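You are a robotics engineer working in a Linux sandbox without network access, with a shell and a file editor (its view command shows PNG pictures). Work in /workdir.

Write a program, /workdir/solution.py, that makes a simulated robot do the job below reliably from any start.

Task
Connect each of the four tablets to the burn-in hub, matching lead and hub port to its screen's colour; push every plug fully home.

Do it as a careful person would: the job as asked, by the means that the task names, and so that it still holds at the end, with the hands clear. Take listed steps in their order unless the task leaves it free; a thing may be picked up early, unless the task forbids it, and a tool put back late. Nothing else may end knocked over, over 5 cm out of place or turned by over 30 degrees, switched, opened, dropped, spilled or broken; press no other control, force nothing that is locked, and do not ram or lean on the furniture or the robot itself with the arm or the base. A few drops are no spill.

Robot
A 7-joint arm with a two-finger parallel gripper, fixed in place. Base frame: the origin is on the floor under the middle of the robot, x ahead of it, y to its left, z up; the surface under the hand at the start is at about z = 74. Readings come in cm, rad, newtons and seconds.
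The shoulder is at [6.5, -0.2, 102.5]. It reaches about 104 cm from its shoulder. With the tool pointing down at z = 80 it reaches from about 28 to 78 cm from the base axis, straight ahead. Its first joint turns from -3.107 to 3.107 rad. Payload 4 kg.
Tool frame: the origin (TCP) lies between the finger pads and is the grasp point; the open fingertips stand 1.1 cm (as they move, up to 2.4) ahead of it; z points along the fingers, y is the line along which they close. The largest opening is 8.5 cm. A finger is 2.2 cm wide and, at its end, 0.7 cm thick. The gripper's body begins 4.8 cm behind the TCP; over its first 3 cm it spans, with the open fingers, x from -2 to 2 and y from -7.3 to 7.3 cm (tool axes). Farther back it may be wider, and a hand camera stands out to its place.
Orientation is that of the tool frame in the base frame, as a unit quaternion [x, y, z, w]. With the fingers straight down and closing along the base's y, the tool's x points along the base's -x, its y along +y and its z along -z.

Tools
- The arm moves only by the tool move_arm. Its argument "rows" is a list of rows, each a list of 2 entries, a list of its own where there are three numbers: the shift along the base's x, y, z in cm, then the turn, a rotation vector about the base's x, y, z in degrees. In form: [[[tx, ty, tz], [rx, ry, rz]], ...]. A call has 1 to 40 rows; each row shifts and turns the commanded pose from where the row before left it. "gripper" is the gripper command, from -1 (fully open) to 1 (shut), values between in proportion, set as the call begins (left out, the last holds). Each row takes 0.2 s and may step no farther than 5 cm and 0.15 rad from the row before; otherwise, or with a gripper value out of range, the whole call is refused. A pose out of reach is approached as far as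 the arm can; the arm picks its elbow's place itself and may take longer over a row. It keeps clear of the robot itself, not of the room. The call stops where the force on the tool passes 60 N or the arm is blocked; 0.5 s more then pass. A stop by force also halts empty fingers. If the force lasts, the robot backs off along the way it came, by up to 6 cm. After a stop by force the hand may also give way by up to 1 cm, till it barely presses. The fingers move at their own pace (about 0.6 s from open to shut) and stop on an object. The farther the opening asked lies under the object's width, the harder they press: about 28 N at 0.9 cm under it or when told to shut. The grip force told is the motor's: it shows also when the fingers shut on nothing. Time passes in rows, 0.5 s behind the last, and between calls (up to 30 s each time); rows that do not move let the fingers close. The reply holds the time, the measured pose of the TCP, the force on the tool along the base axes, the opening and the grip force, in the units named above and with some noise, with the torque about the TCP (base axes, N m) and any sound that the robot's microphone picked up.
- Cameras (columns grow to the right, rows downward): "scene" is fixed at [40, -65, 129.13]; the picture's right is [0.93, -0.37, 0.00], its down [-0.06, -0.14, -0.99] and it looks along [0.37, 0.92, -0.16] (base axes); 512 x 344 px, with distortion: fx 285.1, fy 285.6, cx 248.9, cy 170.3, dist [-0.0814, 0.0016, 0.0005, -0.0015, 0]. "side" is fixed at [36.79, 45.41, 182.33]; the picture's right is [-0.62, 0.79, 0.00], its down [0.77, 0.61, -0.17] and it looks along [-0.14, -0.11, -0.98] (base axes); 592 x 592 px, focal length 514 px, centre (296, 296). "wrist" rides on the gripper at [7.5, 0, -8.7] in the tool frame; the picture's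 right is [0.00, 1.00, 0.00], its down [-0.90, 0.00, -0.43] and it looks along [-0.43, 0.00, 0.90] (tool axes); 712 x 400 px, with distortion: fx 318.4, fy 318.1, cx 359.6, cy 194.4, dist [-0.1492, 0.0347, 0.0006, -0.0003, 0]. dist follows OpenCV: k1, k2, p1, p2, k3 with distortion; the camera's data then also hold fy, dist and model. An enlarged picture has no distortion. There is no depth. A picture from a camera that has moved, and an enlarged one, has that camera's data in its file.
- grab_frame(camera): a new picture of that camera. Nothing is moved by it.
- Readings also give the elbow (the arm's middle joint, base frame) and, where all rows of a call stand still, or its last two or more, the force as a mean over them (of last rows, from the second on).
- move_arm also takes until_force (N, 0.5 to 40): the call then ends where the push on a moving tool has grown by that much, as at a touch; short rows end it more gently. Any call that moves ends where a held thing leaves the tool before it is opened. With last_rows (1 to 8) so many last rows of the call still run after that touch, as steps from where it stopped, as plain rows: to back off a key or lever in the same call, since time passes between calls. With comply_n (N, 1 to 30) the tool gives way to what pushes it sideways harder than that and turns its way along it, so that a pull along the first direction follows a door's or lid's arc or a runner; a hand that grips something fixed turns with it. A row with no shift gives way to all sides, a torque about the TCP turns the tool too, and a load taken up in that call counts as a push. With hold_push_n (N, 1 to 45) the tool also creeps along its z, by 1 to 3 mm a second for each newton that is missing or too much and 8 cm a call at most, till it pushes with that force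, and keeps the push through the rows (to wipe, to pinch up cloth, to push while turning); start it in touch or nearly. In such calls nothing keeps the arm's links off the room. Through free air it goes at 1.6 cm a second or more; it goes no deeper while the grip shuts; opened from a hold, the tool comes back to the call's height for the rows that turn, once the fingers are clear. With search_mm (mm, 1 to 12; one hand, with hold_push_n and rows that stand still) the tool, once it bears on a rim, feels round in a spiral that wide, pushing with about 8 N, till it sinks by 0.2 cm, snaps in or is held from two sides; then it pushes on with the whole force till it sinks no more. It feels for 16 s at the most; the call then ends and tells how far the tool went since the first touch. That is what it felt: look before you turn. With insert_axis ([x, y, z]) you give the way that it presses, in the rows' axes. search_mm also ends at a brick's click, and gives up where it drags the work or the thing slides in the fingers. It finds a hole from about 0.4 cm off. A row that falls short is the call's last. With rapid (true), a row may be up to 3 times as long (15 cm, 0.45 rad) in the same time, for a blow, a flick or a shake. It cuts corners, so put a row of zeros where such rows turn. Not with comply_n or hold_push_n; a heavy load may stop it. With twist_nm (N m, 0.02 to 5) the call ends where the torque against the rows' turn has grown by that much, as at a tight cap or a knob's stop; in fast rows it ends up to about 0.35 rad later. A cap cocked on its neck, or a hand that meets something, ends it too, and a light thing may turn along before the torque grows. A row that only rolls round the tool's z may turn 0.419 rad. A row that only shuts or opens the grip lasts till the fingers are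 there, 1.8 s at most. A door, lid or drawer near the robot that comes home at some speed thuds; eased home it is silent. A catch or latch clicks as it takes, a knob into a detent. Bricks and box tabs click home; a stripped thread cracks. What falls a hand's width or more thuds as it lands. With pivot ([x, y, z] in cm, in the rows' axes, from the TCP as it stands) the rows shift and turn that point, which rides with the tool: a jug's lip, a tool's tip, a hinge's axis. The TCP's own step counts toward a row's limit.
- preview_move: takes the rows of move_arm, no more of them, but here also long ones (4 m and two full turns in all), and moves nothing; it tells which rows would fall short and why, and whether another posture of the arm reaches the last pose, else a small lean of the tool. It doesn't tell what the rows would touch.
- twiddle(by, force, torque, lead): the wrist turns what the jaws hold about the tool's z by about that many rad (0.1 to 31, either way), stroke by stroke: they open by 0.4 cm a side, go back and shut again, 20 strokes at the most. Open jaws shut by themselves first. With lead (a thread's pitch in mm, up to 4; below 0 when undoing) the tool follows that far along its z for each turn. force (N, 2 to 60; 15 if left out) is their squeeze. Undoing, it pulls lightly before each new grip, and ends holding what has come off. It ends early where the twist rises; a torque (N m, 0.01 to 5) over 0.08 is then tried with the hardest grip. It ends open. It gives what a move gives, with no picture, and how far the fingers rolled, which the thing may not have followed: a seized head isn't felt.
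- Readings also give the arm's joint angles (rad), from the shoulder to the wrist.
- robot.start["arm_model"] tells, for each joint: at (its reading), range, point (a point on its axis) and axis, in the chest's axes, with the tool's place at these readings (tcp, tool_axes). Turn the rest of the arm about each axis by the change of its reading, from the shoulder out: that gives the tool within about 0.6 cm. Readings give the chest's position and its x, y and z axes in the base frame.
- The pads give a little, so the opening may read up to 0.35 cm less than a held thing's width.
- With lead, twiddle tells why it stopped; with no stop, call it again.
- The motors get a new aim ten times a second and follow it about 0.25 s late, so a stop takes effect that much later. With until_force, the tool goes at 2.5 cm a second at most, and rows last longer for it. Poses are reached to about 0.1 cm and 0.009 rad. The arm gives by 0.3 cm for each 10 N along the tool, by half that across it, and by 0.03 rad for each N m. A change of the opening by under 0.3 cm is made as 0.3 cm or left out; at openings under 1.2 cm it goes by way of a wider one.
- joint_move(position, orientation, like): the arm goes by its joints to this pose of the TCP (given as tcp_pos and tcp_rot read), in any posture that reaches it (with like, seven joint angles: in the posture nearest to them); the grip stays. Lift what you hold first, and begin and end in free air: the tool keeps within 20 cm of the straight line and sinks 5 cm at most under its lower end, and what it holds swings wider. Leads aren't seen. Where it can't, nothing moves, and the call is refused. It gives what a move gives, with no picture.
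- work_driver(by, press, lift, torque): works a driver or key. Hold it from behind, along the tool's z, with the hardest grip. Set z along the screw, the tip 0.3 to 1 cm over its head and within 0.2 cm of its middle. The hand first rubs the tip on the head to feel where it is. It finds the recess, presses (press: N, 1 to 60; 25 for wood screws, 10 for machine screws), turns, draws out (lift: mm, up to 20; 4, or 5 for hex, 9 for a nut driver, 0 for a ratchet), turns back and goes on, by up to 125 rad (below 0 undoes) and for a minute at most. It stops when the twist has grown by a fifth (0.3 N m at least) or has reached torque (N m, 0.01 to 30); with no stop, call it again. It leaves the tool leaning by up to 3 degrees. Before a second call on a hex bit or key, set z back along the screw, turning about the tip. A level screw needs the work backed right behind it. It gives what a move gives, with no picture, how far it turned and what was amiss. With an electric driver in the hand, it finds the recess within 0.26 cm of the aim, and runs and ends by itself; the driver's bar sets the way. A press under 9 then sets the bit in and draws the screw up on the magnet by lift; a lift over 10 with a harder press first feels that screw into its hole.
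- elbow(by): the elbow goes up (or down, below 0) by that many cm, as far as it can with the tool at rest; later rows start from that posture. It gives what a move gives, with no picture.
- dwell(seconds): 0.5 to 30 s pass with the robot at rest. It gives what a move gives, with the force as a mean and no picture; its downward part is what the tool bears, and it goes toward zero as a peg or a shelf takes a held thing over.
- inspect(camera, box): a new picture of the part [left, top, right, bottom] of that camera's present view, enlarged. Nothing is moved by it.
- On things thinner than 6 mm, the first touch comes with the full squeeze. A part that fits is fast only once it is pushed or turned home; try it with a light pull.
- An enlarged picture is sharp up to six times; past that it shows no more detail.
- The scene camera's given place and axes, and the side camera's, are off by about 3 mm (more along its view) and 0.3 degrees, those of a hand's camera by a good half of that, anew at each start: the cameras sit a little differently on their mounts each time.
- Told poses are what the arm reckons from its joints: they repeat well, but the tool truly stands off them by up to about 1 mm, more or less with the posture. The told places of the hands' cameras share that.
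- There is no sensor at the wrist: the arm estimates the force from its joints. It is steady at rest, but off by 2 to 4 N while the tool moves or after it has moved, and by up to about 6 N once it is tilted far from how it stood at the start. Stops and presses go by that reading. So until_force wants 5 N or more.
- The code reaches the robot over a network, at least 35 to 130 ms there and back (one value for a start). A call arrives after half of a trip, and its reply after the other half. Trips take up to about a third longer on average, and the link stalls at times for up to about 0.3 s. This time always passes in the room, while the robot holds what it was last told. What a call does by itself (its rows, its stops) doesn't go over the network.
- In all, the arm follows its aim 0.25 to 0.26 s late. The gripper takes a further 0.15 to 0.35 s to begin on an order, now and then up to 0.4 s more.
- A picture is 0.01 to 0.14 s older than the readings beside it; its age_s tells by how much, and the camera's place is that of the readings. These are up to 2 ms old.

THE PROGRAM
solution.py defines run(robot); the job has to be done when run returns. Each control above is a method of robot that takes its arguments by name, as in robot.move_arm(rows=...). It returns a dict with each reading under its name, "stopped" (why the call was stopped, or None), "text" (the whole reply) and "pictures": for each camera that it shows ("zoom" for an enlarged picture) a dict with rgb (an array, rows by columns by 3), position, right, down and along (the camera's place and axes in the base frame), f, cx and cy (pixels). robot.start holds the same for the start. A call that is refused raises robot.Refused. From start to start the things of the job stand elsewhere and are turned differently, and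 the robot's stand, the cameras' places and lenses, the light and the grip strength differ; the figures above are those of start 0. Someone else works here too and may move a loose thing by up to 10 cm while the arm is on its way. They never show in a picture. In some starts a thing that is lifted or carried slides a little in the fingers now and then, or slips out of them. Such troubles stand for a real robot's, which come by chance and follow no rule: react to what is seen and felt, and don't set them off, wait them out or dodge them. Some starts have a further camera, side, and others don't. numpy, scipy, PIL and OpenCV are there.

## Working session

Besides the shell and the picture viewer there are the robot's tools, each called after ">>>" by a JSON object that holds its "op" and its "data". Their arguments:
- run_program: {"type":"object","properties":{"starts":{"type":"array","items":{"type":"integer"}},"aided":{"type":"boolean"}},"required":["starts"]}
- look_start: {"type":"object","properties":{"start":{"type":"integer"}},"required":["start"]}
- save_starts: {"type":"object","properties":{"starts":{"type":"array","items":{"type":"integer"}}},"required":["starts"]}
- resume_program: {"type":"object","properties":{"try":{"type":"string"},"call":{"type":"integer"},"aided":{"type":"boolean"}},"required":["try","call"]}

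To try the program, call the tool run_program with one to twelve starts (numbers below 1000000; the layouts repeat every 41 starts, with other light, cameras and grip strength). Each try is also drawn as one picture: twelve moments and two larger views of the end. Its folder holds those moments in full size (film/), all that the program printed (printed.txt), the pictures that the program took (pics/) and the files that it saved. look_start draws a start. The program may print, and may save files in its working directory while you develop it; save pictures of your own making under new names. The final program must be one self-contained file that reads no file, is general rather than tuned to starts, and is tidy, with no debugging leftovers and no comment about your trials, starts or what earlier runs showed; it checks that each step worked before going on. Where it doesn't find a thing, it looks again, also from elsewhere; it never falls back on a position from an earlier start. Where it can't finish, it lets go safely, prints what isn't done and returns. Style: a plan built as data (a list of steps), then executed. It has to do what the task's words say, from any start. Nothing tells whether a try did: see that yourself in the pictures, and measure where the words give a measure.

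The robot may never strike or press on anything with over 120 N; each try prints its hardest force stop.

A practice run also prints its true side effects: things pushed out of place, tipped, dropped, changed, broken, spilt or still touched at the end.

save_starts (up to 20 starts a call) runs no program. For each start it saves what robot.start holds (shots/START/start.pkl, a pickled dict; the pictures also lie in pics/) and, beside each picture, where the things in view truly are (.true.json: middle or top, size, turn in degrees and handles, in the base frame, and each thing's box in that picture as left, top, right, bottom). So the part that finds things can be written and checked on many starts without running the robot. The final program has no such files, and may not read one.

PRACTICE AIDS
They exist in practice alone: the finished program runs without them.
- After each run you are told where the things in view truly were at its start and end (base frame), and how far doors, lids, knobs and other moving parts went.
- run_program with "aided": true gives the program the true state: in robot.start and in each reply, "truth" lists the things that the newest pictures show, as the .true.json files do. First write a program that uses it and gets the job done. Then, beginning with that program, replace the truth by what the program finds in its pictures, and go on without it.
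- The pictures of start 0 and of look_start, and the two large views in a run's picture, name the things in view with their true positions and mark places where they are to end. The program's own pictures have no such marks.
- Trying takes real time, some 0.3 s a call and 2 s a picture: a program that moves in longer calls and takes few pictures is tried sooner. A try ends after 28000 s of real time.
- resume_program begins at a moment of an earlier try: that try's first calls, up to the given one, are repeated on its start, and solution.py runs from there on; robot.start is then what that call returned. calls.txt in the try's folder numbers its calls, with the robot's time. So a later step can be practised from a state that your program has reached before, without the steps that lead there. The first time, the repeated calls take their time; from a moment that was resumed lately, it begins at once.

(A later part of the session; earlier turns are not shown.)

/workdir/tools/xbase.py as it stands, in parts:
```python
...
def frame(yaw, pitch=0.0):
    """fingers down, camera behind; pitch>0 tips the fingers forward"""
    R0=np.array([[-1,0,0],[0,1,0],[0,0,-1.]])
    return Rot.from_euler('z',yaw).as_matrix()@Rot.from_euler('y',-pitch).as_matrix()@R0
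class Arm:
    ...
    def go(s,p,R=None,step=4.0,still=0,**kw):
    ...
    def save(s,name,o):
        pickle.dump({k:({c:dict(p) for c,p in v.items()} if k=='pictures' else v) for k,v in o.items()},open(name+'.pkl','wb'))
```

```bash
cd /workdir; ls -la runs/005_start0 runs/005_start0/*/ ; cat runs/005_start0/calls.txt
```

```text
runs/005_start0:
total 8416
drwxr-xr-x 4 agent agent   4096 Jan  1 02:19 .
drwxr-xr-x 4 agent agent   4096 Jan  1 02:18 ..
-rw-r--r-- 1 agent agent   3450 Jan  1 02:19 a0.pkl
-rw-r--r-- 1 agent agent 857477 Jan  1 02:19 a1.pkl
-rw-r--r-- 1 agent agent 857477 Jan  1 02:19 a2.pkl
-rw-r--r-- 1 agent agent 853176 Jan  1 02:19 a3.pkl
-rw-r--r-- 1 agent agent 857480 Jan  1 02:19 a4.pkl
-rw-r--r-- 1 agent agent 853179 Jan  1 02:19 a5.pkl
-rw-r--r-- 1 agent agent 857347 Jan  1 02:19 bs.pkl
-rw-r--r-- 1 agent agent 857347 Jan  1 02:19 bw.pkl
-rw-r--r-- 1 agent agent 853046 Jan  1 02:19 bzs.pkl
-rw-r--r-- 1 agent agent 853046 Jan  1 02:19 bzw.pkl
-rw-r--r-- 1 agent agent    326 Jan  1  1970 calls.txt
drwxr-xr-x 2 agent agent   4096 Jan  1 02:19 film
-rw-r--r-- 1 agent agent 852274 Jan  1  1970 film.png
drwxr-xr-x 2 agent agent   4096 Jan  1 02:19 pics
-rw-r--r-- 1 agent agent   4562 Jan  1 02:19 printed.txt
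-rw-r--r-- 1 agent agent   2868 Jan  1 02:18 solution.py

runs/005_start0/film/:
total 2160
drwxr-xr-x 2 agent agent   4096 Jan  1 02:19 .
drwxr-xr-x 4 agent agent   4096 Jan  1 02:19 ..
-rw-r--r-- 1 agent agent 192370 Jan  1  1970 00_0s.png
-rw-r--r-- 1 agent agent 192370 Jan  1  1970 01_0s.png
-rw-r--r-- 1 agent agent 174237 Jan  1  1970 02_6s.png
-rw-r--r-- 1 agent agent 174237 Jan  1  1970 03_6s.png
-rw-r--r-- 1 agent agent 174237 Jan  1  1970 04_6s.png
-rw-r--r-- 1 agent agent 174237 Jan  1  1970 05_6s.png
-rw-r--r-- 1 agent agent 177540 Jan  1  1970 06_11s.png
-rw-r--r-- 1 agent agent 177540 Jan  1  1970 07_11s.png
-rw-r--r-- 1 agent agent 177540 Jan  1  1970 08_11s.png
-rw-r--r-- 1 agent agent 177540 Jan  1  1970 09_11s.png
-rw-r--r-- 1 agent agent 192849 Jan  1  1970 10_13s.png
-rw-r--r-- 1 agent agent 192849 Jan  1  1970 11_13s.png

runs/005_start0/pics/:
total 4648
drwxr-xr-x 2 agent agent   4096 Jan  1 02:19 .
drwxr-xr-x 4 agent agent   4096 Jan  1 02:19 ..
-rw-r--r-- 1 agent agent    274 Jan  1  1970 000_scene.json
-rw-r--r-- 1 agent agent 258459 Jan  1  1970 000_scene.png
-rw-r--r-- 1 agent agent    196 Jan  1  1970 000_side.json
-rw-r--r-- 1 agent agent 414172 Jan  1  1970 000_side.png
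-rw-r--r-- 1 agent agent    272 Jan  1  1970 000_wrist.json
-rw-r--r-- 1 agent agent 440016 Jan  1  1970 000_wrist.png
-rw-r--r-- 1 agent agent    275 Jan  1  1970 002_wrist.json
-rw-r--r-- 1 agent agent 419442 Jan  1  1970 002_wrist.png
-rw-r--r-- 1 agent agent    271 Jan  1  1970 004_wrist.json
-rw-r--r-- 1 agent agent 412338 Jan  1  1970 004_wrist.png
-rw-r--r-- 1 agent agent    195 Jan  1  1970 005_zoom.json
-rw-r--r-- 1 agent agent 386669 Jan  1  1970 005_zoom.png
-rw-r--r-- 1 agent agent    273 Jan  1  1970 008_wrist.json
-rw-r--r-- 1 agent agent 411161 Jan  1  1970 008_wrist.png
-rw-r--r-- 1 agent agent    195 Jan  1  1970 009_zoom.json
-rw-r--r-- 1 agent agent 376078 Jan  1  1970 009_zoom.png
-rw-r--r-- 1 agent agent    271 Jan  1  1970 012_wrist.json
-rw-r--r-- 1 agent agent 403329 Jan  1  1970 012_wrist.png
-rw-r--r-- 1 agent agent    193 Jan  1  1970 013_zoom.json
-rw-r--r-- 1 agent agent 379136 Jan  1  1970 013_zoom.png
-rw-r--r-- 1 agent agent    273 Jan  1  1970 018_wrist.json
-rw-r--r-- 1 agent agent 396778 Jan  1  1970 018_wrist.png
-rw-r--r-- 1 agent agent    193 Jan  1  1970 019_zoom.json
-rw-r--r-- 1 agent agent 378319 Jan  1  1970 019_zoom.png
1 2.0 s move_arm
2 2.1 s grab_frame
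3 3.8 s move_arm
4 3.9 s grab_frame
5 4.0 s inspect
6 5.6 s move_arm
7 5.7 s grab_frame
8 5.8 s inspect
9 7.5 s move_arm
10 8.3 s move_arm
11 8.3 s grab_frame
12 8.4 s inspect
13 9.2 s move_arm
14 10.6 s move_arm
15 11.4 s move_arm
16 11.5 s grab_frame
17 11.6 s inspect
18 12.6 s move_arm
```

View /workdir/runs/005_start0/film.png

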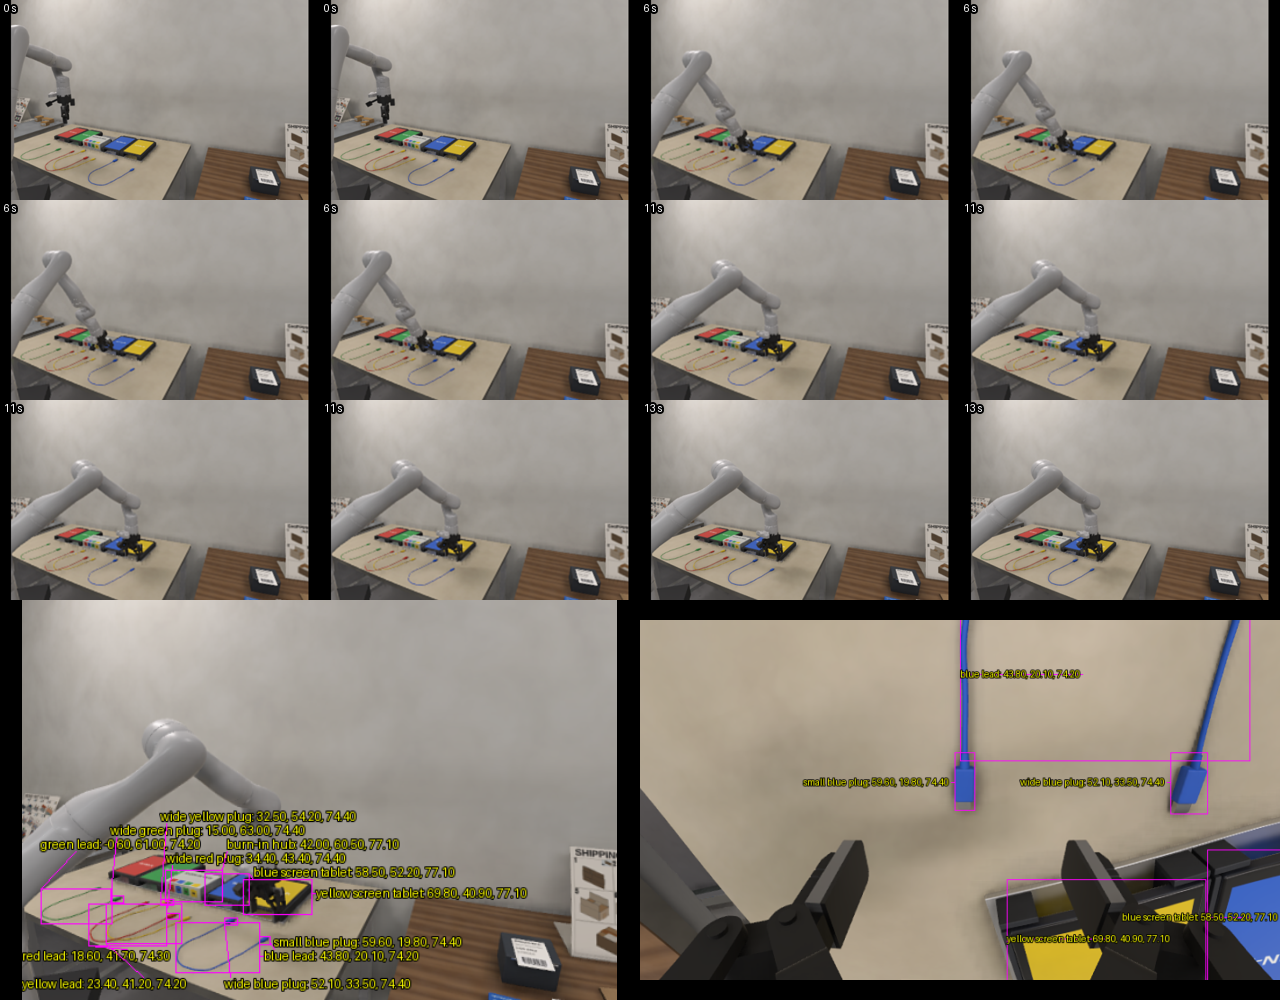

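```bash
cd /workdir; cat > tools/cat.py <<'E'
import sys,cv2,numpy as np
out=sys.argv[1]; cols=int(sys.argv[2]); ims=[cv2.imread(f) for f in sys.argv[3:]]
H=max(i.shape[0] for i in ims); W=max(i.shape[1] for i in ims)
ims=[cv2.copyMakeBorder(i,0,H-i.shape[0],0,W-i.shape[1],0) for i in ims]
for i,f in zip(ims,sys.argv[3:]): cv2.putText(i,f.split('/')[-1],(5,15),0,0.5,(255,0,255),1)
while len(ims)%cols: ims.append(ims[0]*0)
cv2.imwrite(out,np.vstack([np.hstack(ims[i:i+cols]) for i in range(0,len(ims),cols)]))
E
P=runs/005_start0/pics; python3 tools/cat.py tmp/a.png 2 $P/002_wrist.png $P/004_wrist.png $P/005_zoom.png $P/008_wrist.png $P/009_zoom.png;  python3 tools/cat.py tmp/b.png 2 $P/012_wrist.png $P/013_zoom.png $P/018_wrist.png $P/019_zoom.png
```

```text
(no output)
```

View /workdir/tmp/a.png

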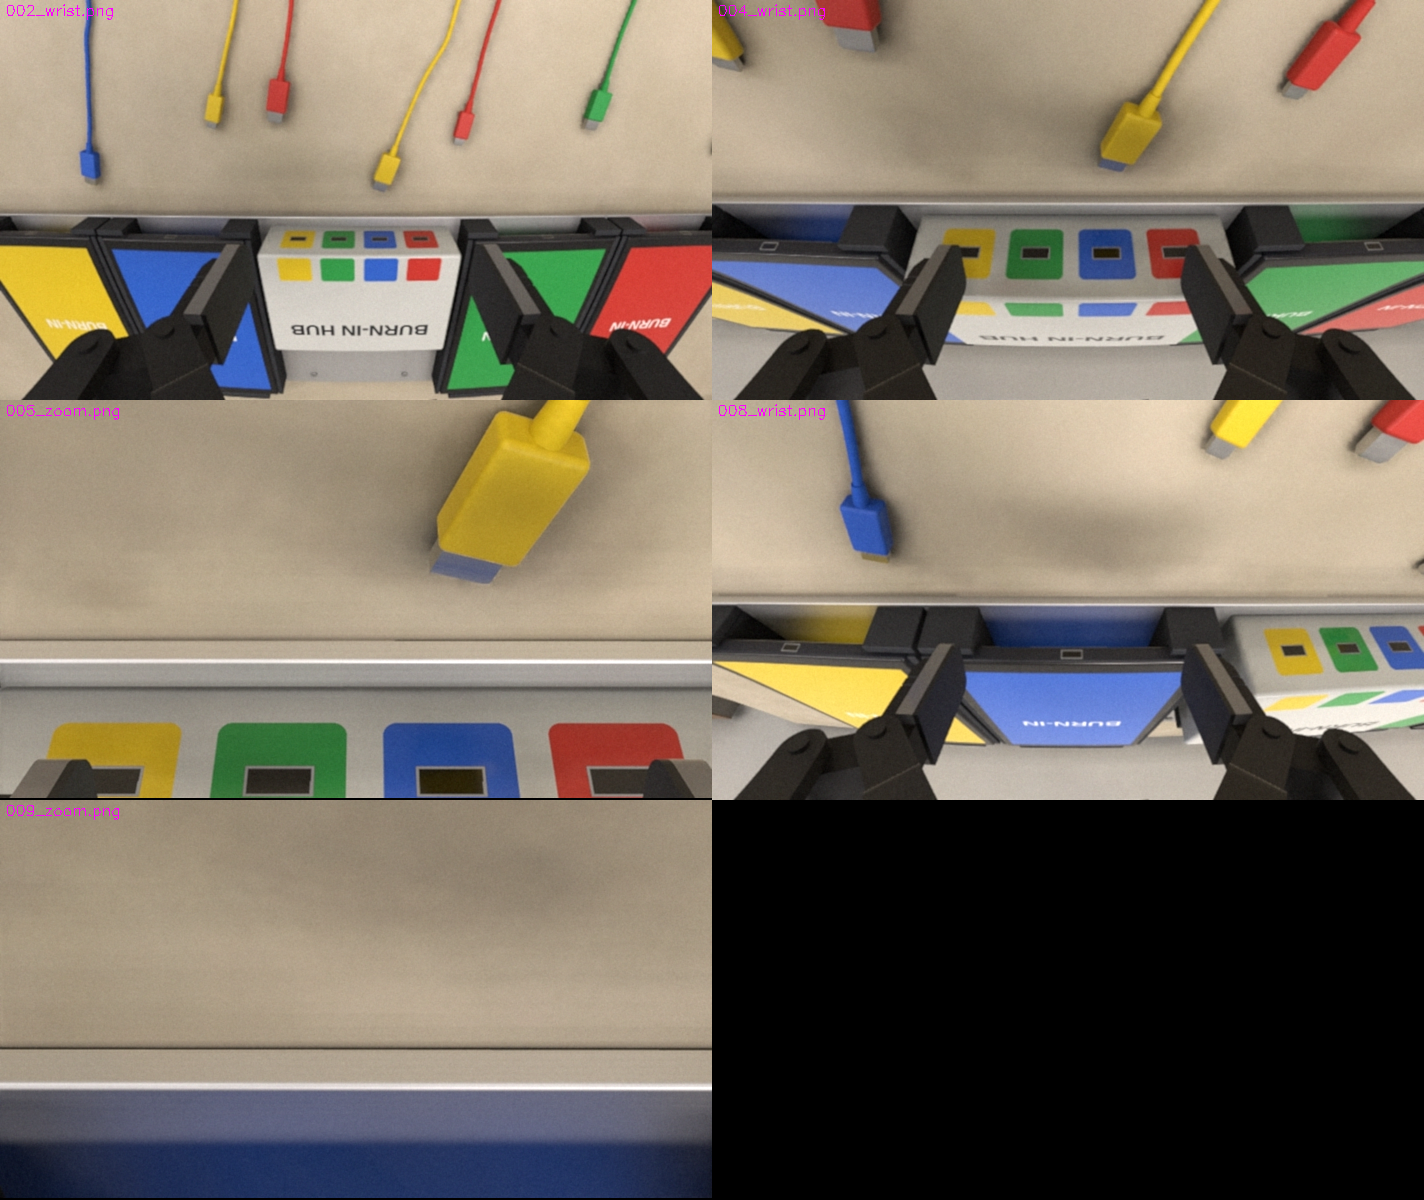

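View /workdir/tmp/b.png

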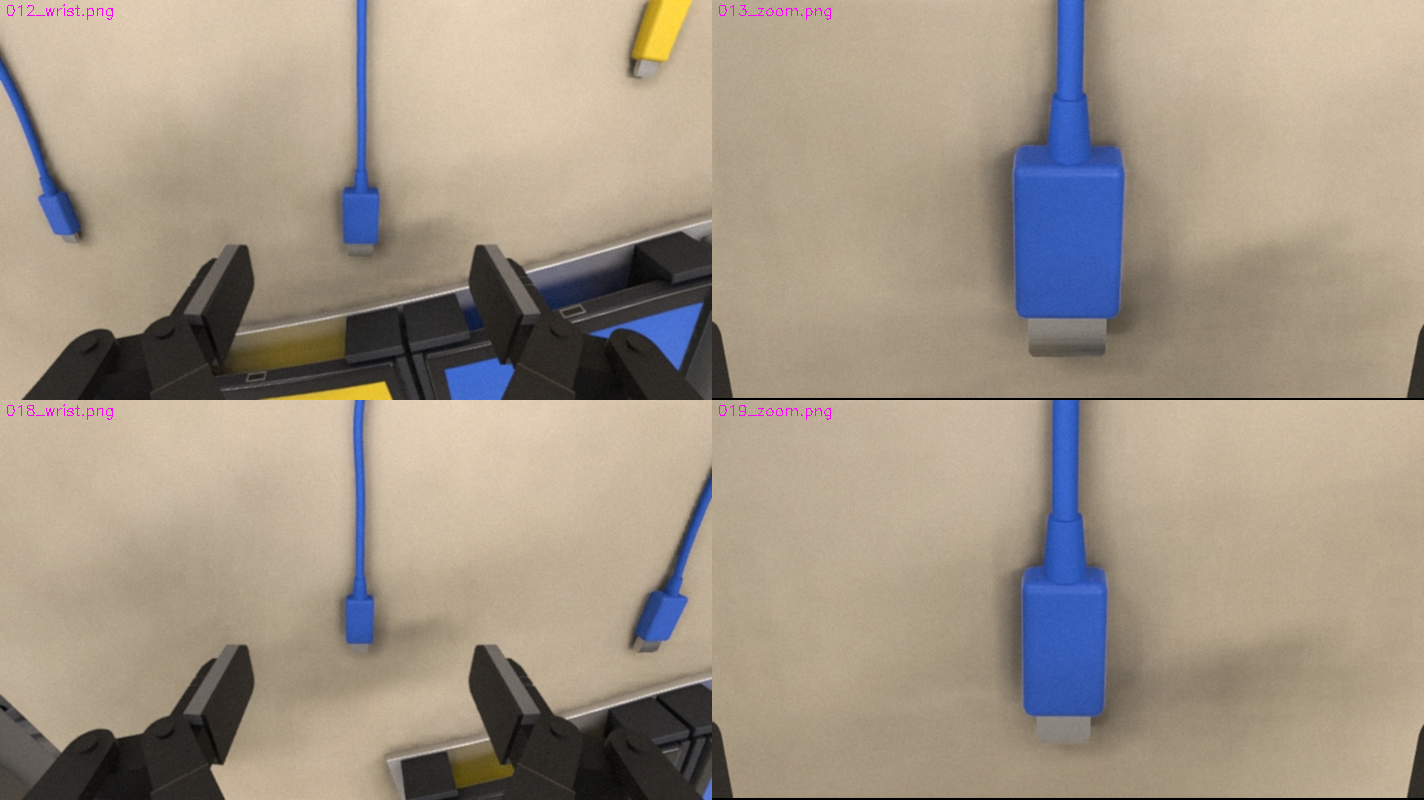

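```bash
cd /workdir; cat >> tools/xbase.py <<'E'
    def cam(s):
        o=s.last; R=Rot.from_quat(o['tcp_rot']).as_matrix(); p=np.array(o['tcp_pos'])
        return p+R@[7.5,0,-8.7], R@np.array([[0,1,0],[-0.9025,0,-0.4308],[-0.4308,0,0.9025]]).T
    def zoom(s,P,z,name):
        c,Rc=s.cam(); q=Rc.T@(np.array(P)-c); x=q[:2]/q[2]; r2=x@x; x=x*(1-0.1492*r2+0.0347*r2*r2)
        u,v=x*318.4+[359.6,194.4]; w,h=356/z,200/z
        u=min(max(u,w),712-w); v=min(max(v,h),400-h)
        o=s.r.inspect(camera='wrist',box=[int(u-w),int(v-h),int(u+w),int(v+h)]); s.save(name,o)
        cv2.imwrite(name+'.png',o['pictures']['zoom']['rgb'][:,:,::-1]); return o
    def full(s,name,cam='wrist'):
        o=s.r.grab_frame(camera=cam); s.save(name,o)
        cv2.imwrite(name+'.png',o['pictures'][cam]['rgb'][:,:,::-1]); return o
def truth(o,name):
    for t in o['truth']:
        if t['name']==name: return t
E
cat > tmp/x1.py <<'E'
def run(robot):
    a=Arm(robot)
    T={t['name']:t for t in robot.start['truth']}
    h=T['burn-in hub']; yaw=np.radians(h['yaw']+90)
    d=np.array([np.cos(yaw),np.sin(yaw),0]); l=np.array([-d[1],d[0],0]); up=np.array([0,0,1.])
    f=np.array(h['centre'])-6*d
    a.go(f-8*d+up*15,frame(yaw))
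    for i,(b,hh,pit,lat) in enumerate([(3,4,0,0),(3,4,0,5),(3,4,0,-5),(7,3,0,0),(1,7,0,0),(3,2,0.7,0)]):
        a.go(f-b*d+up*hh+lat*l,frame(yaw,pit),still=2)
        a.full(f'hf{i}'); a.zoom(f,2.2,f'h{i}'); a.zoom(f+1.6*l,6,f'hz{i}')
    g=f-17.5*l
    for i,(b,hh,pit,lat) in enumerate([(3,2,0.7,0),(3,4,0,0),(3,4,0,5),(3,4,0,-5),(7,3,0,0),(1,7,0,0)]):
        a.go(g-b*d+up*hh+lat*l,frame(yaw,pit),still=2)
        a.zoom(g,6,f'tz{i}')
    for n in ['wide blue plug','small blue plug']:
        t=T[n]; y=np.radians(t['yaw']+90); c=np.array(t['centre'])
        a.go(c+up*8,frame(y))
        dd=np.array([np.cos(y),np.sin(y),0]); ll=np.array([-dd[1],dd[0],0])
        for i,(off,dy,pit) in enumerate([(up*3,0,0),(up*6+dd*7.5,0,0),(up*4+ll*5.5,0,0),(up*4+ll*2,-1.3,0.6),(up*4+ll*7.5,-np.pi/2*0,0),(up*4-dd*2,0,0.6)]):
            a.go(c+up*8,frame(y+dy,pit))
            a.go(c+off,frame(y+dy,pit),still=2)
            a.zoom(c,5,f'p{n[0]}{i}')
        a.go(c+up*8,frame(y))
E
cat tools/xbase.py tmp/x1.py > solution.py
```

```text
(no output)
```

>>> {"op": "run_program", "data": {"starts": [0], "aided": true}}

```text
start 0: the program ran to its end; ended at 76 s after 77 calls; force stops 0; side effects: none; picture: runs/006_start0/film.png
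truly, at the start (base frame, cm): red lead middle [18.6, 41.7, 74.3]; wide red plug middle [34.4, 43.4, 74.4], turned -58.0 degrees; small red plug middle [25.1, 55.9, 74.4], turned -55.0 degrees; green lead middle [-0.6, 61.0, 74.2]; wide green plug middle [15.0, 63.0, 74.4], turned -53.0 degrees; small green plug middle [5.6, 75.4, 74.4], turned -53.0 degrees; blue lead middle [43.8, 20.1, 74.2]; wide blue plug middle [52.1, 33.5, 74.4], turned -61.0 degrees; small blue plug middle [59.6, 19.8, 74.4], turned -61.0 degrees; yellow lead middle [23.4, 41.2, 74.2]; wide yellow plug middle [32.5, 54.2, 74.4], turned -64.0 degrees; small yellow plug middle [38.9, 39.9, 74.4], turned -64.0 degrees; burn-in hub middle [42.0, 60.5, 77.1], turned -45.0 degrees; blue screen tablet middle [58.5, 52.2, 77.1], turned -45.0 degrees
truly, at the end (base frame, cm): red lead middle [18.6, 41.7, 74.3]; wide red plug middle [34.4, 43.4, 74.4], turned -58.0 degrees; small red plug middle [25.1, 55.9, 74.4], turned -55.0 degrees; green lead middle [-0.6, 61.0, 74.2]; wide green plug middle [15.0, 63.0, 74.4], turned -53.0 degrees; small green plug middle [5.6, 75.4, 74.4], turned -53.0 degrees; blue lead middle [43.8, 20.1, 74.2]; wide blue plug middle [52.1, 33.5, 74.4], turned -61.0 degrees; small blue plug middle [59.6, 19.8, 74.4], turned -61.0 degrees; yellow lead middle [23.4, 41.2, 74.2]; wide yellow plug middle [32.5, 54.2, 74.4], turned -64.0 degrees; small yellow plug middle [38.9, 39.9, 74.4], turned -64.0 degrees; yellow screen tablet middle [69.8, 40.9, 77.1], turned -45.0 degrees; blue screen tablet middle [58.5, 52.2, 77.1], turned -45.0 degrees; burn-in hub middle [42.0, 60.5, 77.1], turned -45.0 degrees
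 0.2] T [-0.1, 0.04, -0.05] gap 8.52 0.1 None t 42.7 0.7 []
go [52.1 33.5 82.4] err [-0.01 -0.09 -0.15] [-0.0016  0.0018  0.0035] F [0.4, 0.0, -0.9] T [0.05, -0.14, -0.13] gap 8.52 0.0 None t 45.3 1.2 []
go [50.35 32.53 78.4 ] err [-0.03 -0.07 -0.1 ] [-0.0016  0.0018  0.0035] F [0.6, -0.6, -1.0] T [0.3, -0.09, -0.05] gap 8.52 0.0 None t 46.6 0.8 []
go [52.1 33.5 82.4] err [-0.05 -0.06 -0.09] [ 0.0043  0.0073 -0.0007] F [1.4, 0.6, 1.2] T [-0.01, 0.14, -0.01] gap 8.52 0.0 None t 49.8 1.4 []
go [59.6 19.8 82.4] err [-0.03 -0.06 -0.12] [ 0.0048  0.0054 -0.0007] F [0.5, 1.5, -0.4] T [0.05, -0.02, 0.08] gap 8.52 0.0 None t 51.2 0.6 []
go [59.6 19.8 82.4] err [ 0.01 -0.11 -0.08] [ 0.0014  0.0024 -0.0026] F [1.0, 1.0, -0.5] T [-0.04, 0.06, -0.06] gap 8.52 0.1 None t 52.0 0.5 []
go [59.6 19.8 77.4] err [-0.04 -0.05 -0.11] [ 0.0014  0.0024 -0.0026] F [0.8, 1.4, -0.3] T [0.02, -0.06, 0.11] gap 8.52 0.0 None t 53.4 0.6 []
go [59.6 19.8 82.4] err [ 0.   -0.14 -0.07] [ 0.0019  0.0005 -0.0026] F [1.1, 1.3, 0.0] T [-0.15, 0.06, -0.02] gap 8.52 0.1 None t 54.5 0.5 []
go [66.16 23.44 80.4 ] err [-0.04 -0.05 -0.17] [ 0.0014  0.0024 -0.0026] F [0.4, 1.5, -0.3] T [-0.1, -0.01, -0.05] gap 8.52 0.0 None t 55.9 0.7 []
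go [59.6 19.8 82.4] err [-0.02  0.   -0.11] [ 0.0014  0.0024 -0.0007] F [0.4, 1.1, 0.0] T [-0.15, 0.0, -0.01] gap 8.52 0.1 None t 57.7 0.8 []
go [56.93 24.61 78.4 ] err [ 0.02 -0.06 -0.14] [ 0.0014  0.0024 -0.0007] F [0.8, 1.5, 0.3] T [-0.09, -0.04, 0.02] gap 8.52 0.1 None t 59.1 0.8 []
go [59.6 19.8 82.4] err [-0.02 -0.1  -0.17] [ 0.0034 -0.0024  0.0018] F [-0.5, 2.3, 1.0] T [-0.09, -0.07, -0.26] gap 8.52 0.0 None t 62.8 1.6 []
go [58.63 21.55 78.4 ] err [-0.03 -0.16 -0.2 ] [0.0024 0.0001 0.0011] F [-0.7, 0.5, 1.1] T [0.16, 0.03, -0.1] gap 8.52 0.0 None t 64.2 0.8 []
go [59.6 19.8 82.4] err [ 0.   -0.12 -0.28] [0.0034 0.0029 0.0051] F [0.3, 3.4, -0.2] T [-0.45, 0.01, 0.03] gap 8.52 0.2 None t 67.2 1.3 []
go [55.96 26.36 78.4 ] err [-0.   -0.11 -0.19] [-0.0005  0.0019  0.0032] F [1.7, 0.9, 0.3] T [-0.06, 0.2, -0.01] gap 8.52 0.0 None t 68.8 0.8 []
go [59.6 19.8 82.4] err [-0.05 -0.06 -0.13] [0.0046 0.0034 0.0033] F [0.1, 0.3, -0.3] T [0.1, -0.17, -0.16] gap 8.52 0.0 None t 71.1 1.1 []
go [57.85 18.83 78.4 ] err [ 0.01 -0.11 -0.21] [-0.0002  0.0042  0.0042] F [0.1, 1.2, -0.1] T [-0.09, 0.03, -0.24] gap 8.52 0.1 None t 72.6 0.7 []
go [59.6 19.8 82.4] err [-0.06 -0.1  -0.17] [0.0024 0.0068 0.0013] F [0.4, 1.2, -0.3] T [-0.13, 0.02, 0.0] gap 8.52 0.0 None t 75.5 1.4 []
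```

```bash
cd /workdir; P=runs/006_start0; python3 tools/cat.py tmp/a.png 2 $P/h0.png $P/hz0.png $P/h1.png $P/hz5.png $P/tz0.png $P/tz1.png $P/tz2.png $P/tz5.png;  python3 tools/cat.py tmp/b.png 2 $P/pw1.png $P/ps1.png $P/pw2.png $P/ps2.png $P/pw3.png $P/ps3.png
```

```text
(no output)
```

View /workdir/tmp/a.png

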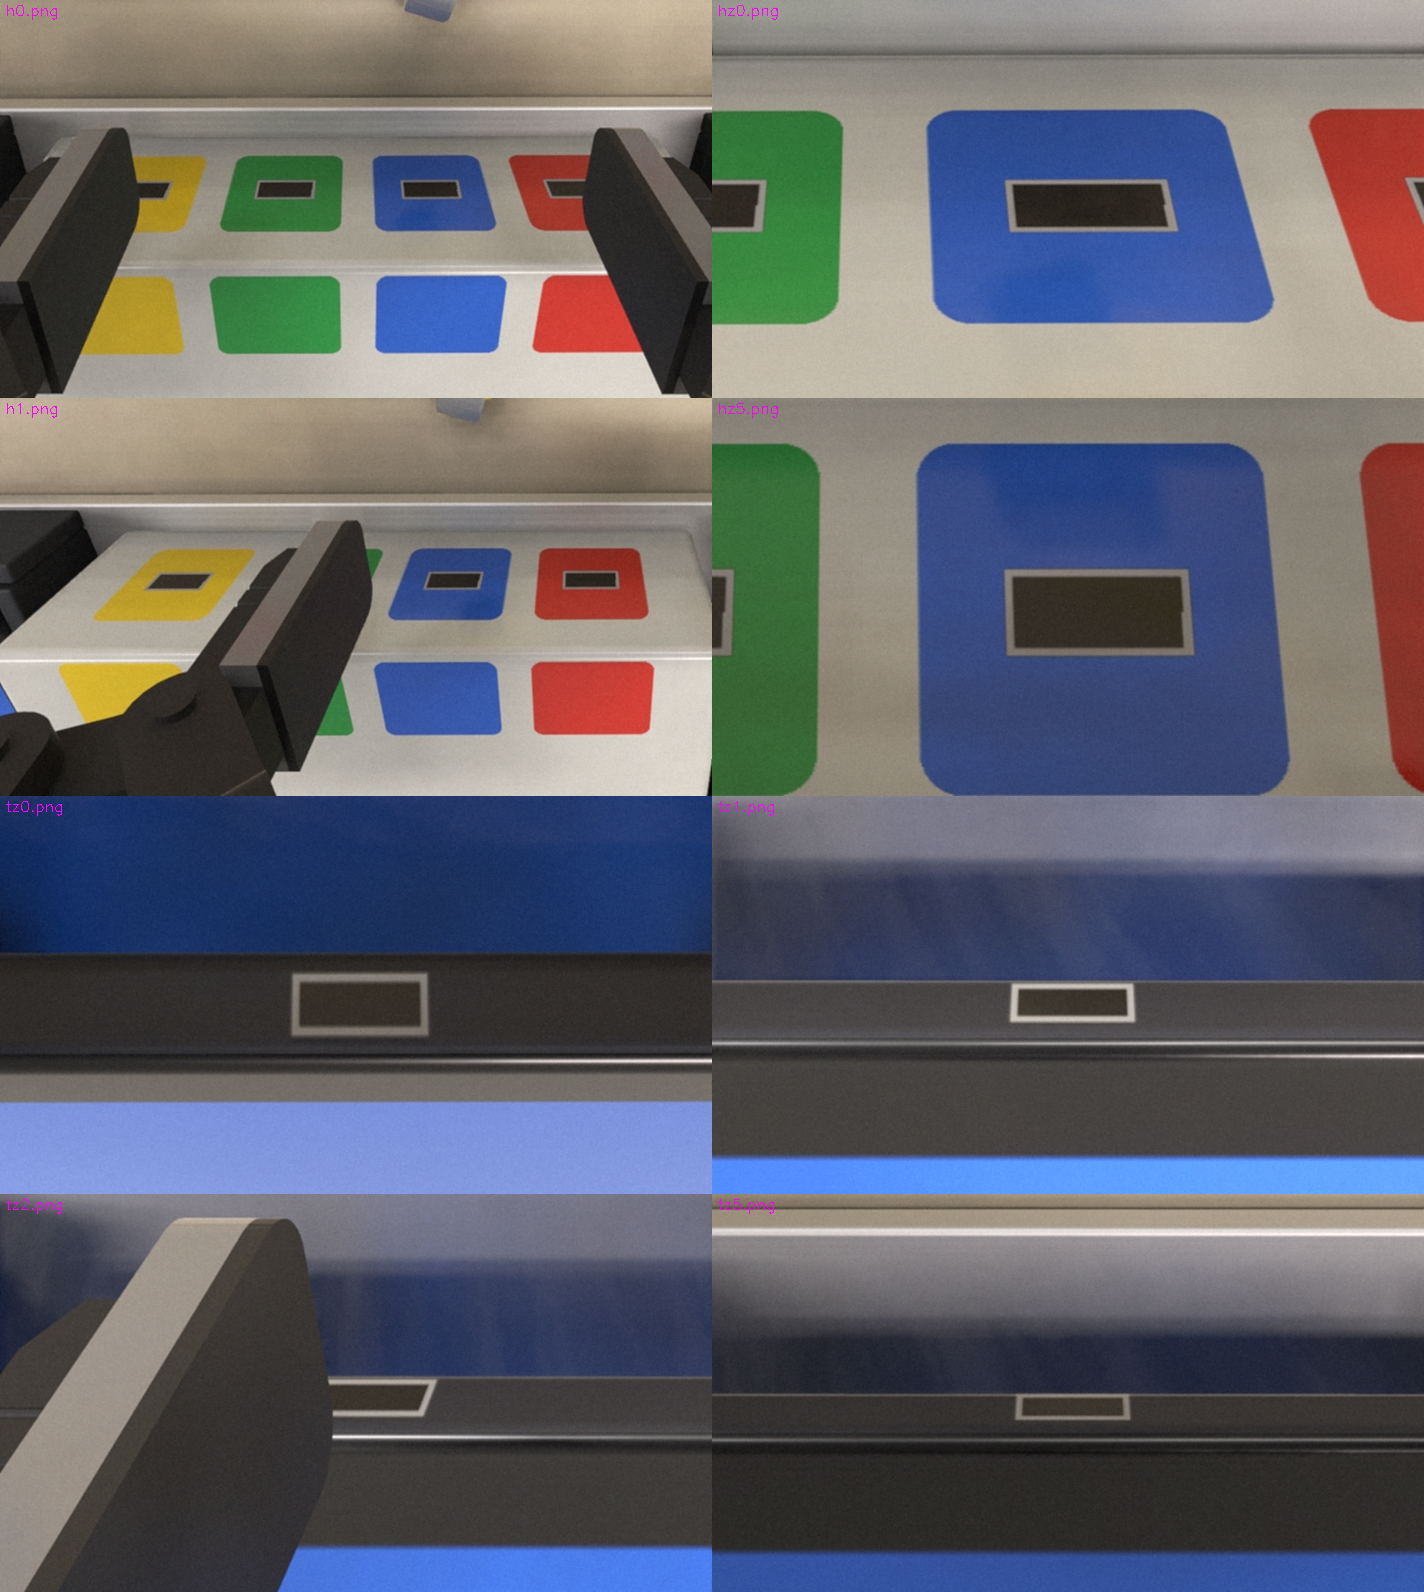

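View /workdir/tmp/b.png

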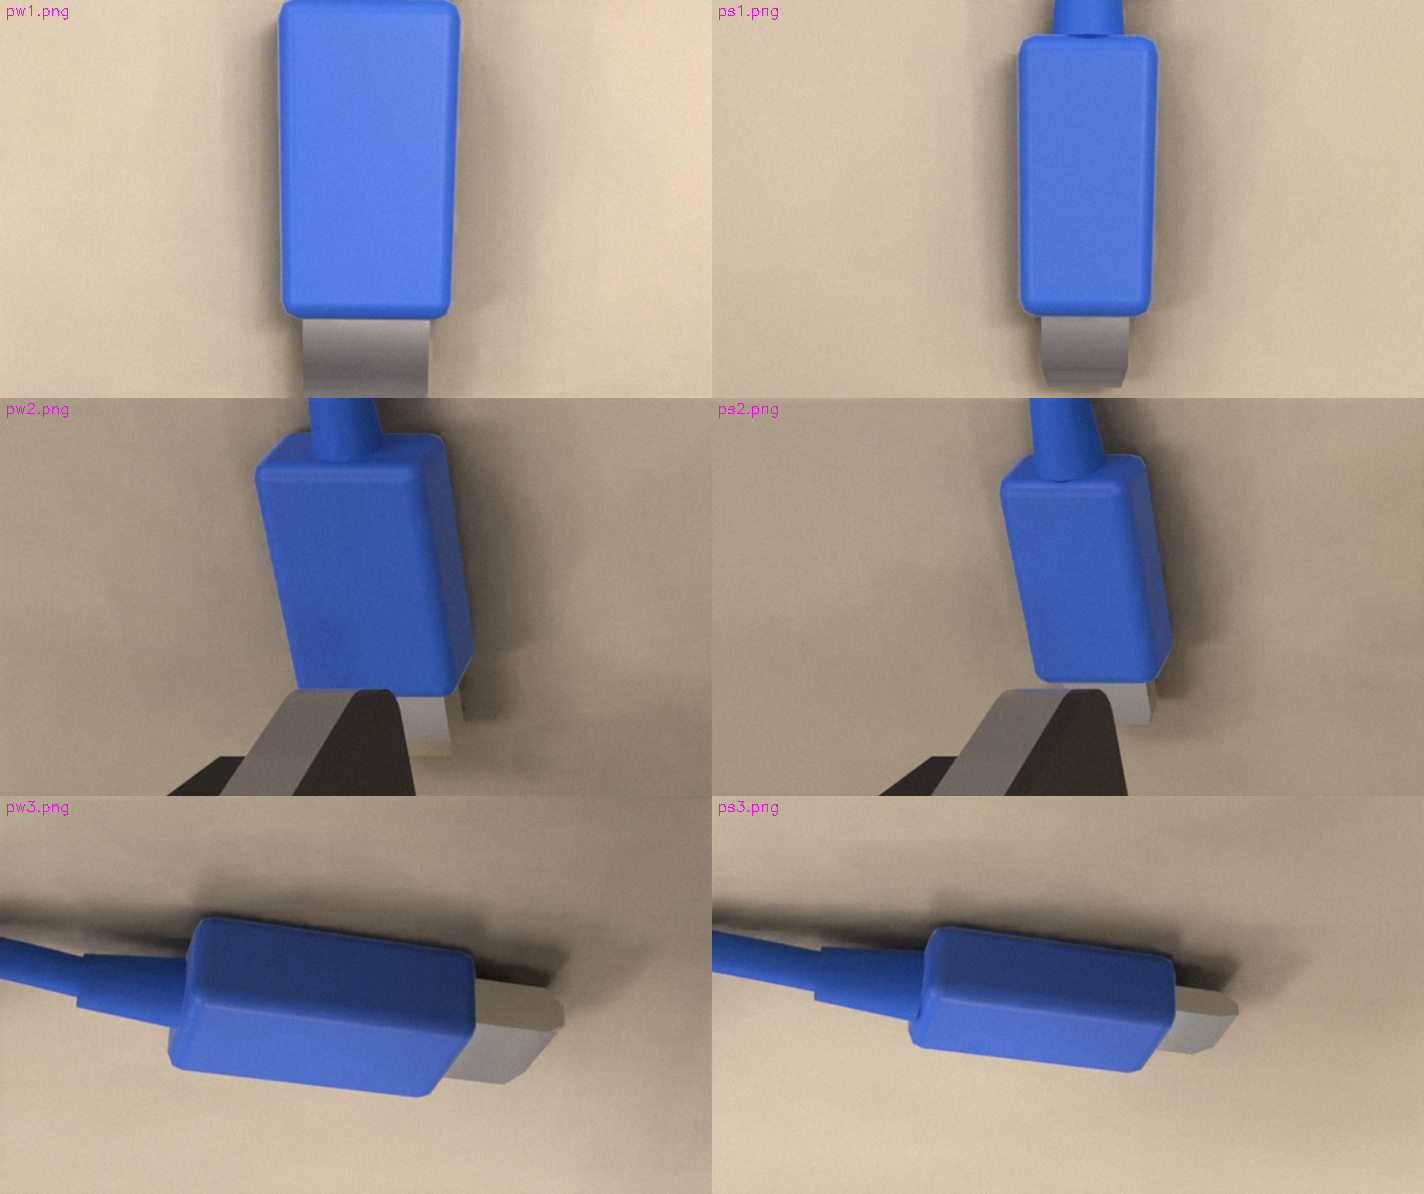

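```bash
cd /workdir; cat > tools/g.py <<'E'
import pickle,cv2,numpy as np
def load(f,cam=None):
    o=pickle.load(open(f,'rb')); p=list(o['pictures'].values())[0] if cam is None else o['pictures'][cam]; return o,p
def proj(p,P):
    R=np.array([p['right'],p['down'],p['along']]); q=(np.asarray(P,float)-p['position'])@R.T
    x=q[...,0]/q[...,2]; y=q[...,1]/q[...,2]
    if 'dist' in p:
        k1,k2,p1,p2,k3=p['dist']; r2=x*x+y*y; s=1+k1*r2+k2*r2*r2+k3*r2**3
        x,y=x*s+2*p1*x*y+p2*(r2+2*x*x),y*s+p1*(r2+2*y*y)+2*p2*x*y
    return np.stack([p['f']*x+p['cx']-0.5,p.get('fy',p['f'])*y+p['cy']-0.5],-1)
def rect(p,O,U,V,hu,hv,res):
    us=np.arange(-hu,hu+1e-9,res); vs=np.arange(-hv,hv+1e-9,res)
    P=O+us[None,:,None]*U+vs[:,None,None]*V
    m=proj(p,P).astype(np.float32)
    return cv2.remap(p['rgb'],m[...,0],m[...,1],cv2.INTER_LINEAR),us,vs
def ray(p,uv):
    R=np.array([p['right'],p['down'],p['along']]); d=np.array([(uv[0]+.5-p['cx'])/p['f'],(uv[1]+.5-p['cy'])/p['f'],1])@R
    return d/np.linalg.norm(d)
def tri(ps,uvs):
    A=0;b=0
    for p,uv in zip(ps,uvs):
        d=ray(p,uv); M=np.eye(3)-np.outer(d,d); A=A+M; b=b+M@p['position']
    X=np.linalg.solve(A,b); return X,[np.round(proj(p,X)-uv,2) for p,uv in zip(ps,uvs)]
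E
cat > tmp/m1.py <<'E'
import sys; sys.path.insert(0,'tools')
from g import *
from scipy.optimize import least_squares
from scipy.ndimage import map_coordinates,gaussian_filter
d=np.array([1,1,0])/2**.5; l=np.array([-d[1],d[0],0]); up=np.array([0,0,1.]); f=np.array([42,60.5,77.1])-6*d
rows=[]
for nm,c,idx in [('hz',f+1.6*l,[0,1,3,4,5]),('tz',f-17.5*l,[0,1,4,5])]:
    ims=[]
    ps=[load(f'runs/006_start0/{nm}{i}.pkl')[1] for i in idx]
    for p in ps:
        im,us,vs=rect(p,c,l,-up,1.6,1.2,0.01); ims.append(im)
    while len(ims)<5: ims.append(ims[0]*0)
    rows.append(np.hstack(ims))
cv2.imwrite('tmp/a.png',np.vstack(rows)[:,:,::-1])
E
python3 tmp/m1.py
```

```text
(no output)
```

View /workdir/tmp/a.png

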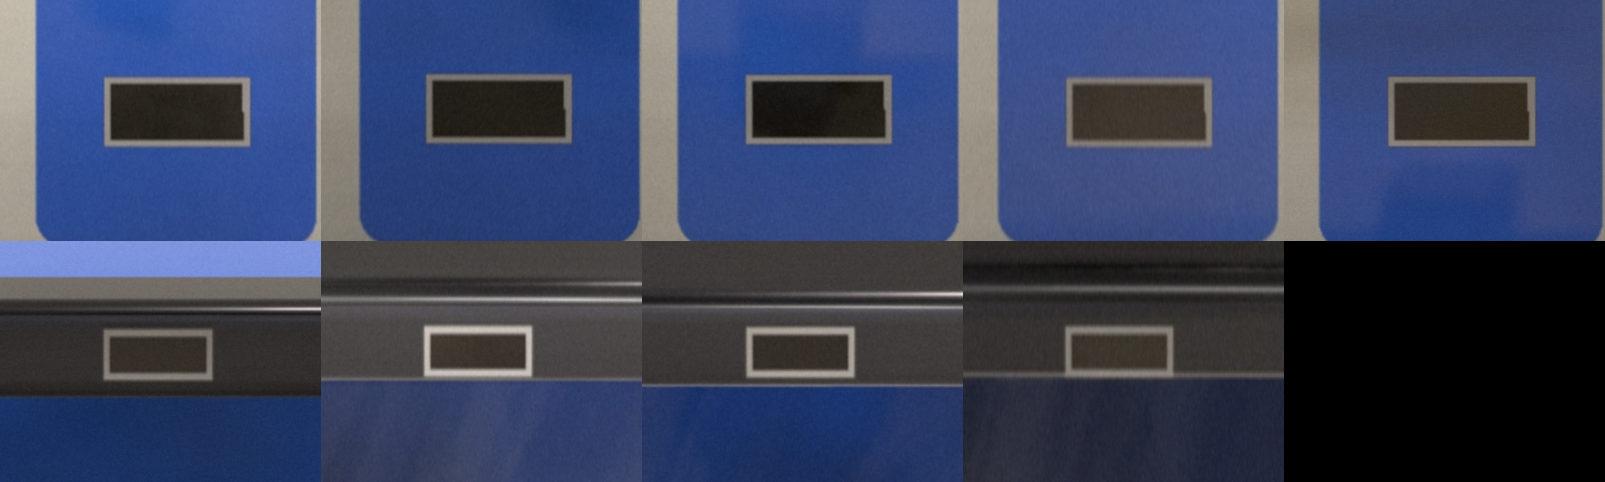

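```bash
cd /workdir; cat >> tools/xbase.py <<'E'
def ff(yaw,p=0.0): return frame(yaw+np.pi,-p)
def grip(gap): return 1-2*gap/8.5
E
cat > tmp/x1.py <<'E'
def run(robot):
    a=Arm(robot)
    T={t['name']:t for t in robot.start['truth']}
    h=T['burn-in hub']; yaw=np.radians(h['yaw']+90)
    d=np.array([np.cos(yaw),np.sin(yaw),0]); l=np.array([-d[1],d[0],0]); up=np.array([0,0,1.])
    f=np.array(h['centre'])-6*d
    a.go(a.p,frame(-1.5))
    for n in ['wide red plug','wide yellow plug','wide green plug','wide blue plug']:
        t=T[n]; y=np.radians(t['yaw']+90); c=np.array(t['centre'])
        dd=np.array([np.cos(y),np.sin(y),0])
        a.go(c+up*10,ff(y),gripper=grip(4))
        a.go(c+up*3+dd*3,ff(y,-0.0),still=2)
        a.zoom(c+dd*1.2,6,f'tip{n[5]}')
        a.go(c+up*10,ff(y))
    for n,lat,p in [('wide blue plug',1.8,0.0),('small blue plug',-17.5,0.5)]:
        t=truth(a.last,n) or T[n]; 
        o=a.full('s'+n[0],'side'); t=truth(o,n); print(t)
        y=np.radians(t['yaw']+90); c=np.array(t['centre'])
        dd=np.array([np.cos(y),np.sin(y),0]); R=ff(y,p)
        L=t['size'][2]
        # lowest pad corner 0.15 over the table
        tip=c-dd*(0.75+0.6*np.sin(p)); tip[2]=74.15+1.1*np.sin(p)
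        tcp=tip-2.38*R[:,2]
        a.go(tcp+up*6,R,gripper=grip(3.5))
        a.go(tcp+up*1,R); a.go(tcp,R,still=2)
        a.full('g0'+n[0]); a.zoom(c,4,'g0z'+n[0])
        a.go(tcp,R,still=5,gripper=1)
        o=a.zoom(c,4,'g1z'+n[0]); print(truth(o,n))
        rel=R.T@(c-np.array(a.last['tcp_pos'])); print('rel',rel)
        a.go(tcp+up*5,R,still=2)
        o=a.zoom(c+5*up,4,'g2z'+n[0]); print(truth(o,n))
        R=ff(yaw,p); port=f+lat*l; 
        at=lambda s: port+d*(s-L/2)-R@rel
        a.go(at(-2)+up*2,R); a.go(at(-0.6),R,still=3)
        o=a.full('i0'+n[0]); o=a.zoom(port-2*d,4,'i0z'+n[0]); print(truth(o,n),port+d*(-0.6-L/2))
        for k,s in enumerate(np.arange(-0.2,1.9,0.1)):
            o=a.go(at(s),R,still=3)
            F=np.array(o['wrist_force']); print('   s',round(s,2),'meas',round((np.array(o['tcp_pos'])-at(0))@d,2),'F',np.round([F@d,F@l,F[2]],1),o['text'].split('\n')[-1] if 'chest' not in o['text'].split('\n')[-1] else '')
            if k%5==0: o=a.zoom(port-1.5*d,4,f'i{k+1}z'+n[0]); print(truth(o,n))
            if F@d<-35: break
        print(o['text'])
        o=a.zoom(port-1.5*d,4,f'iez'+n[0]); print(truth(o,n))
        a.go(np.array(a.last['tcp_pos']),R,still=3)
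        a.go(a.p,R,still=4,gripper=grip(2.6))
        a.go(a.p+up*6,R)
        o=a.zoom(port-1.5*d,3,f'ifz'+n[0]); print(truth(o,n))
E
cat tools/xbase.py tmp/x1.py > solution.py
```

```text
(no output)
```

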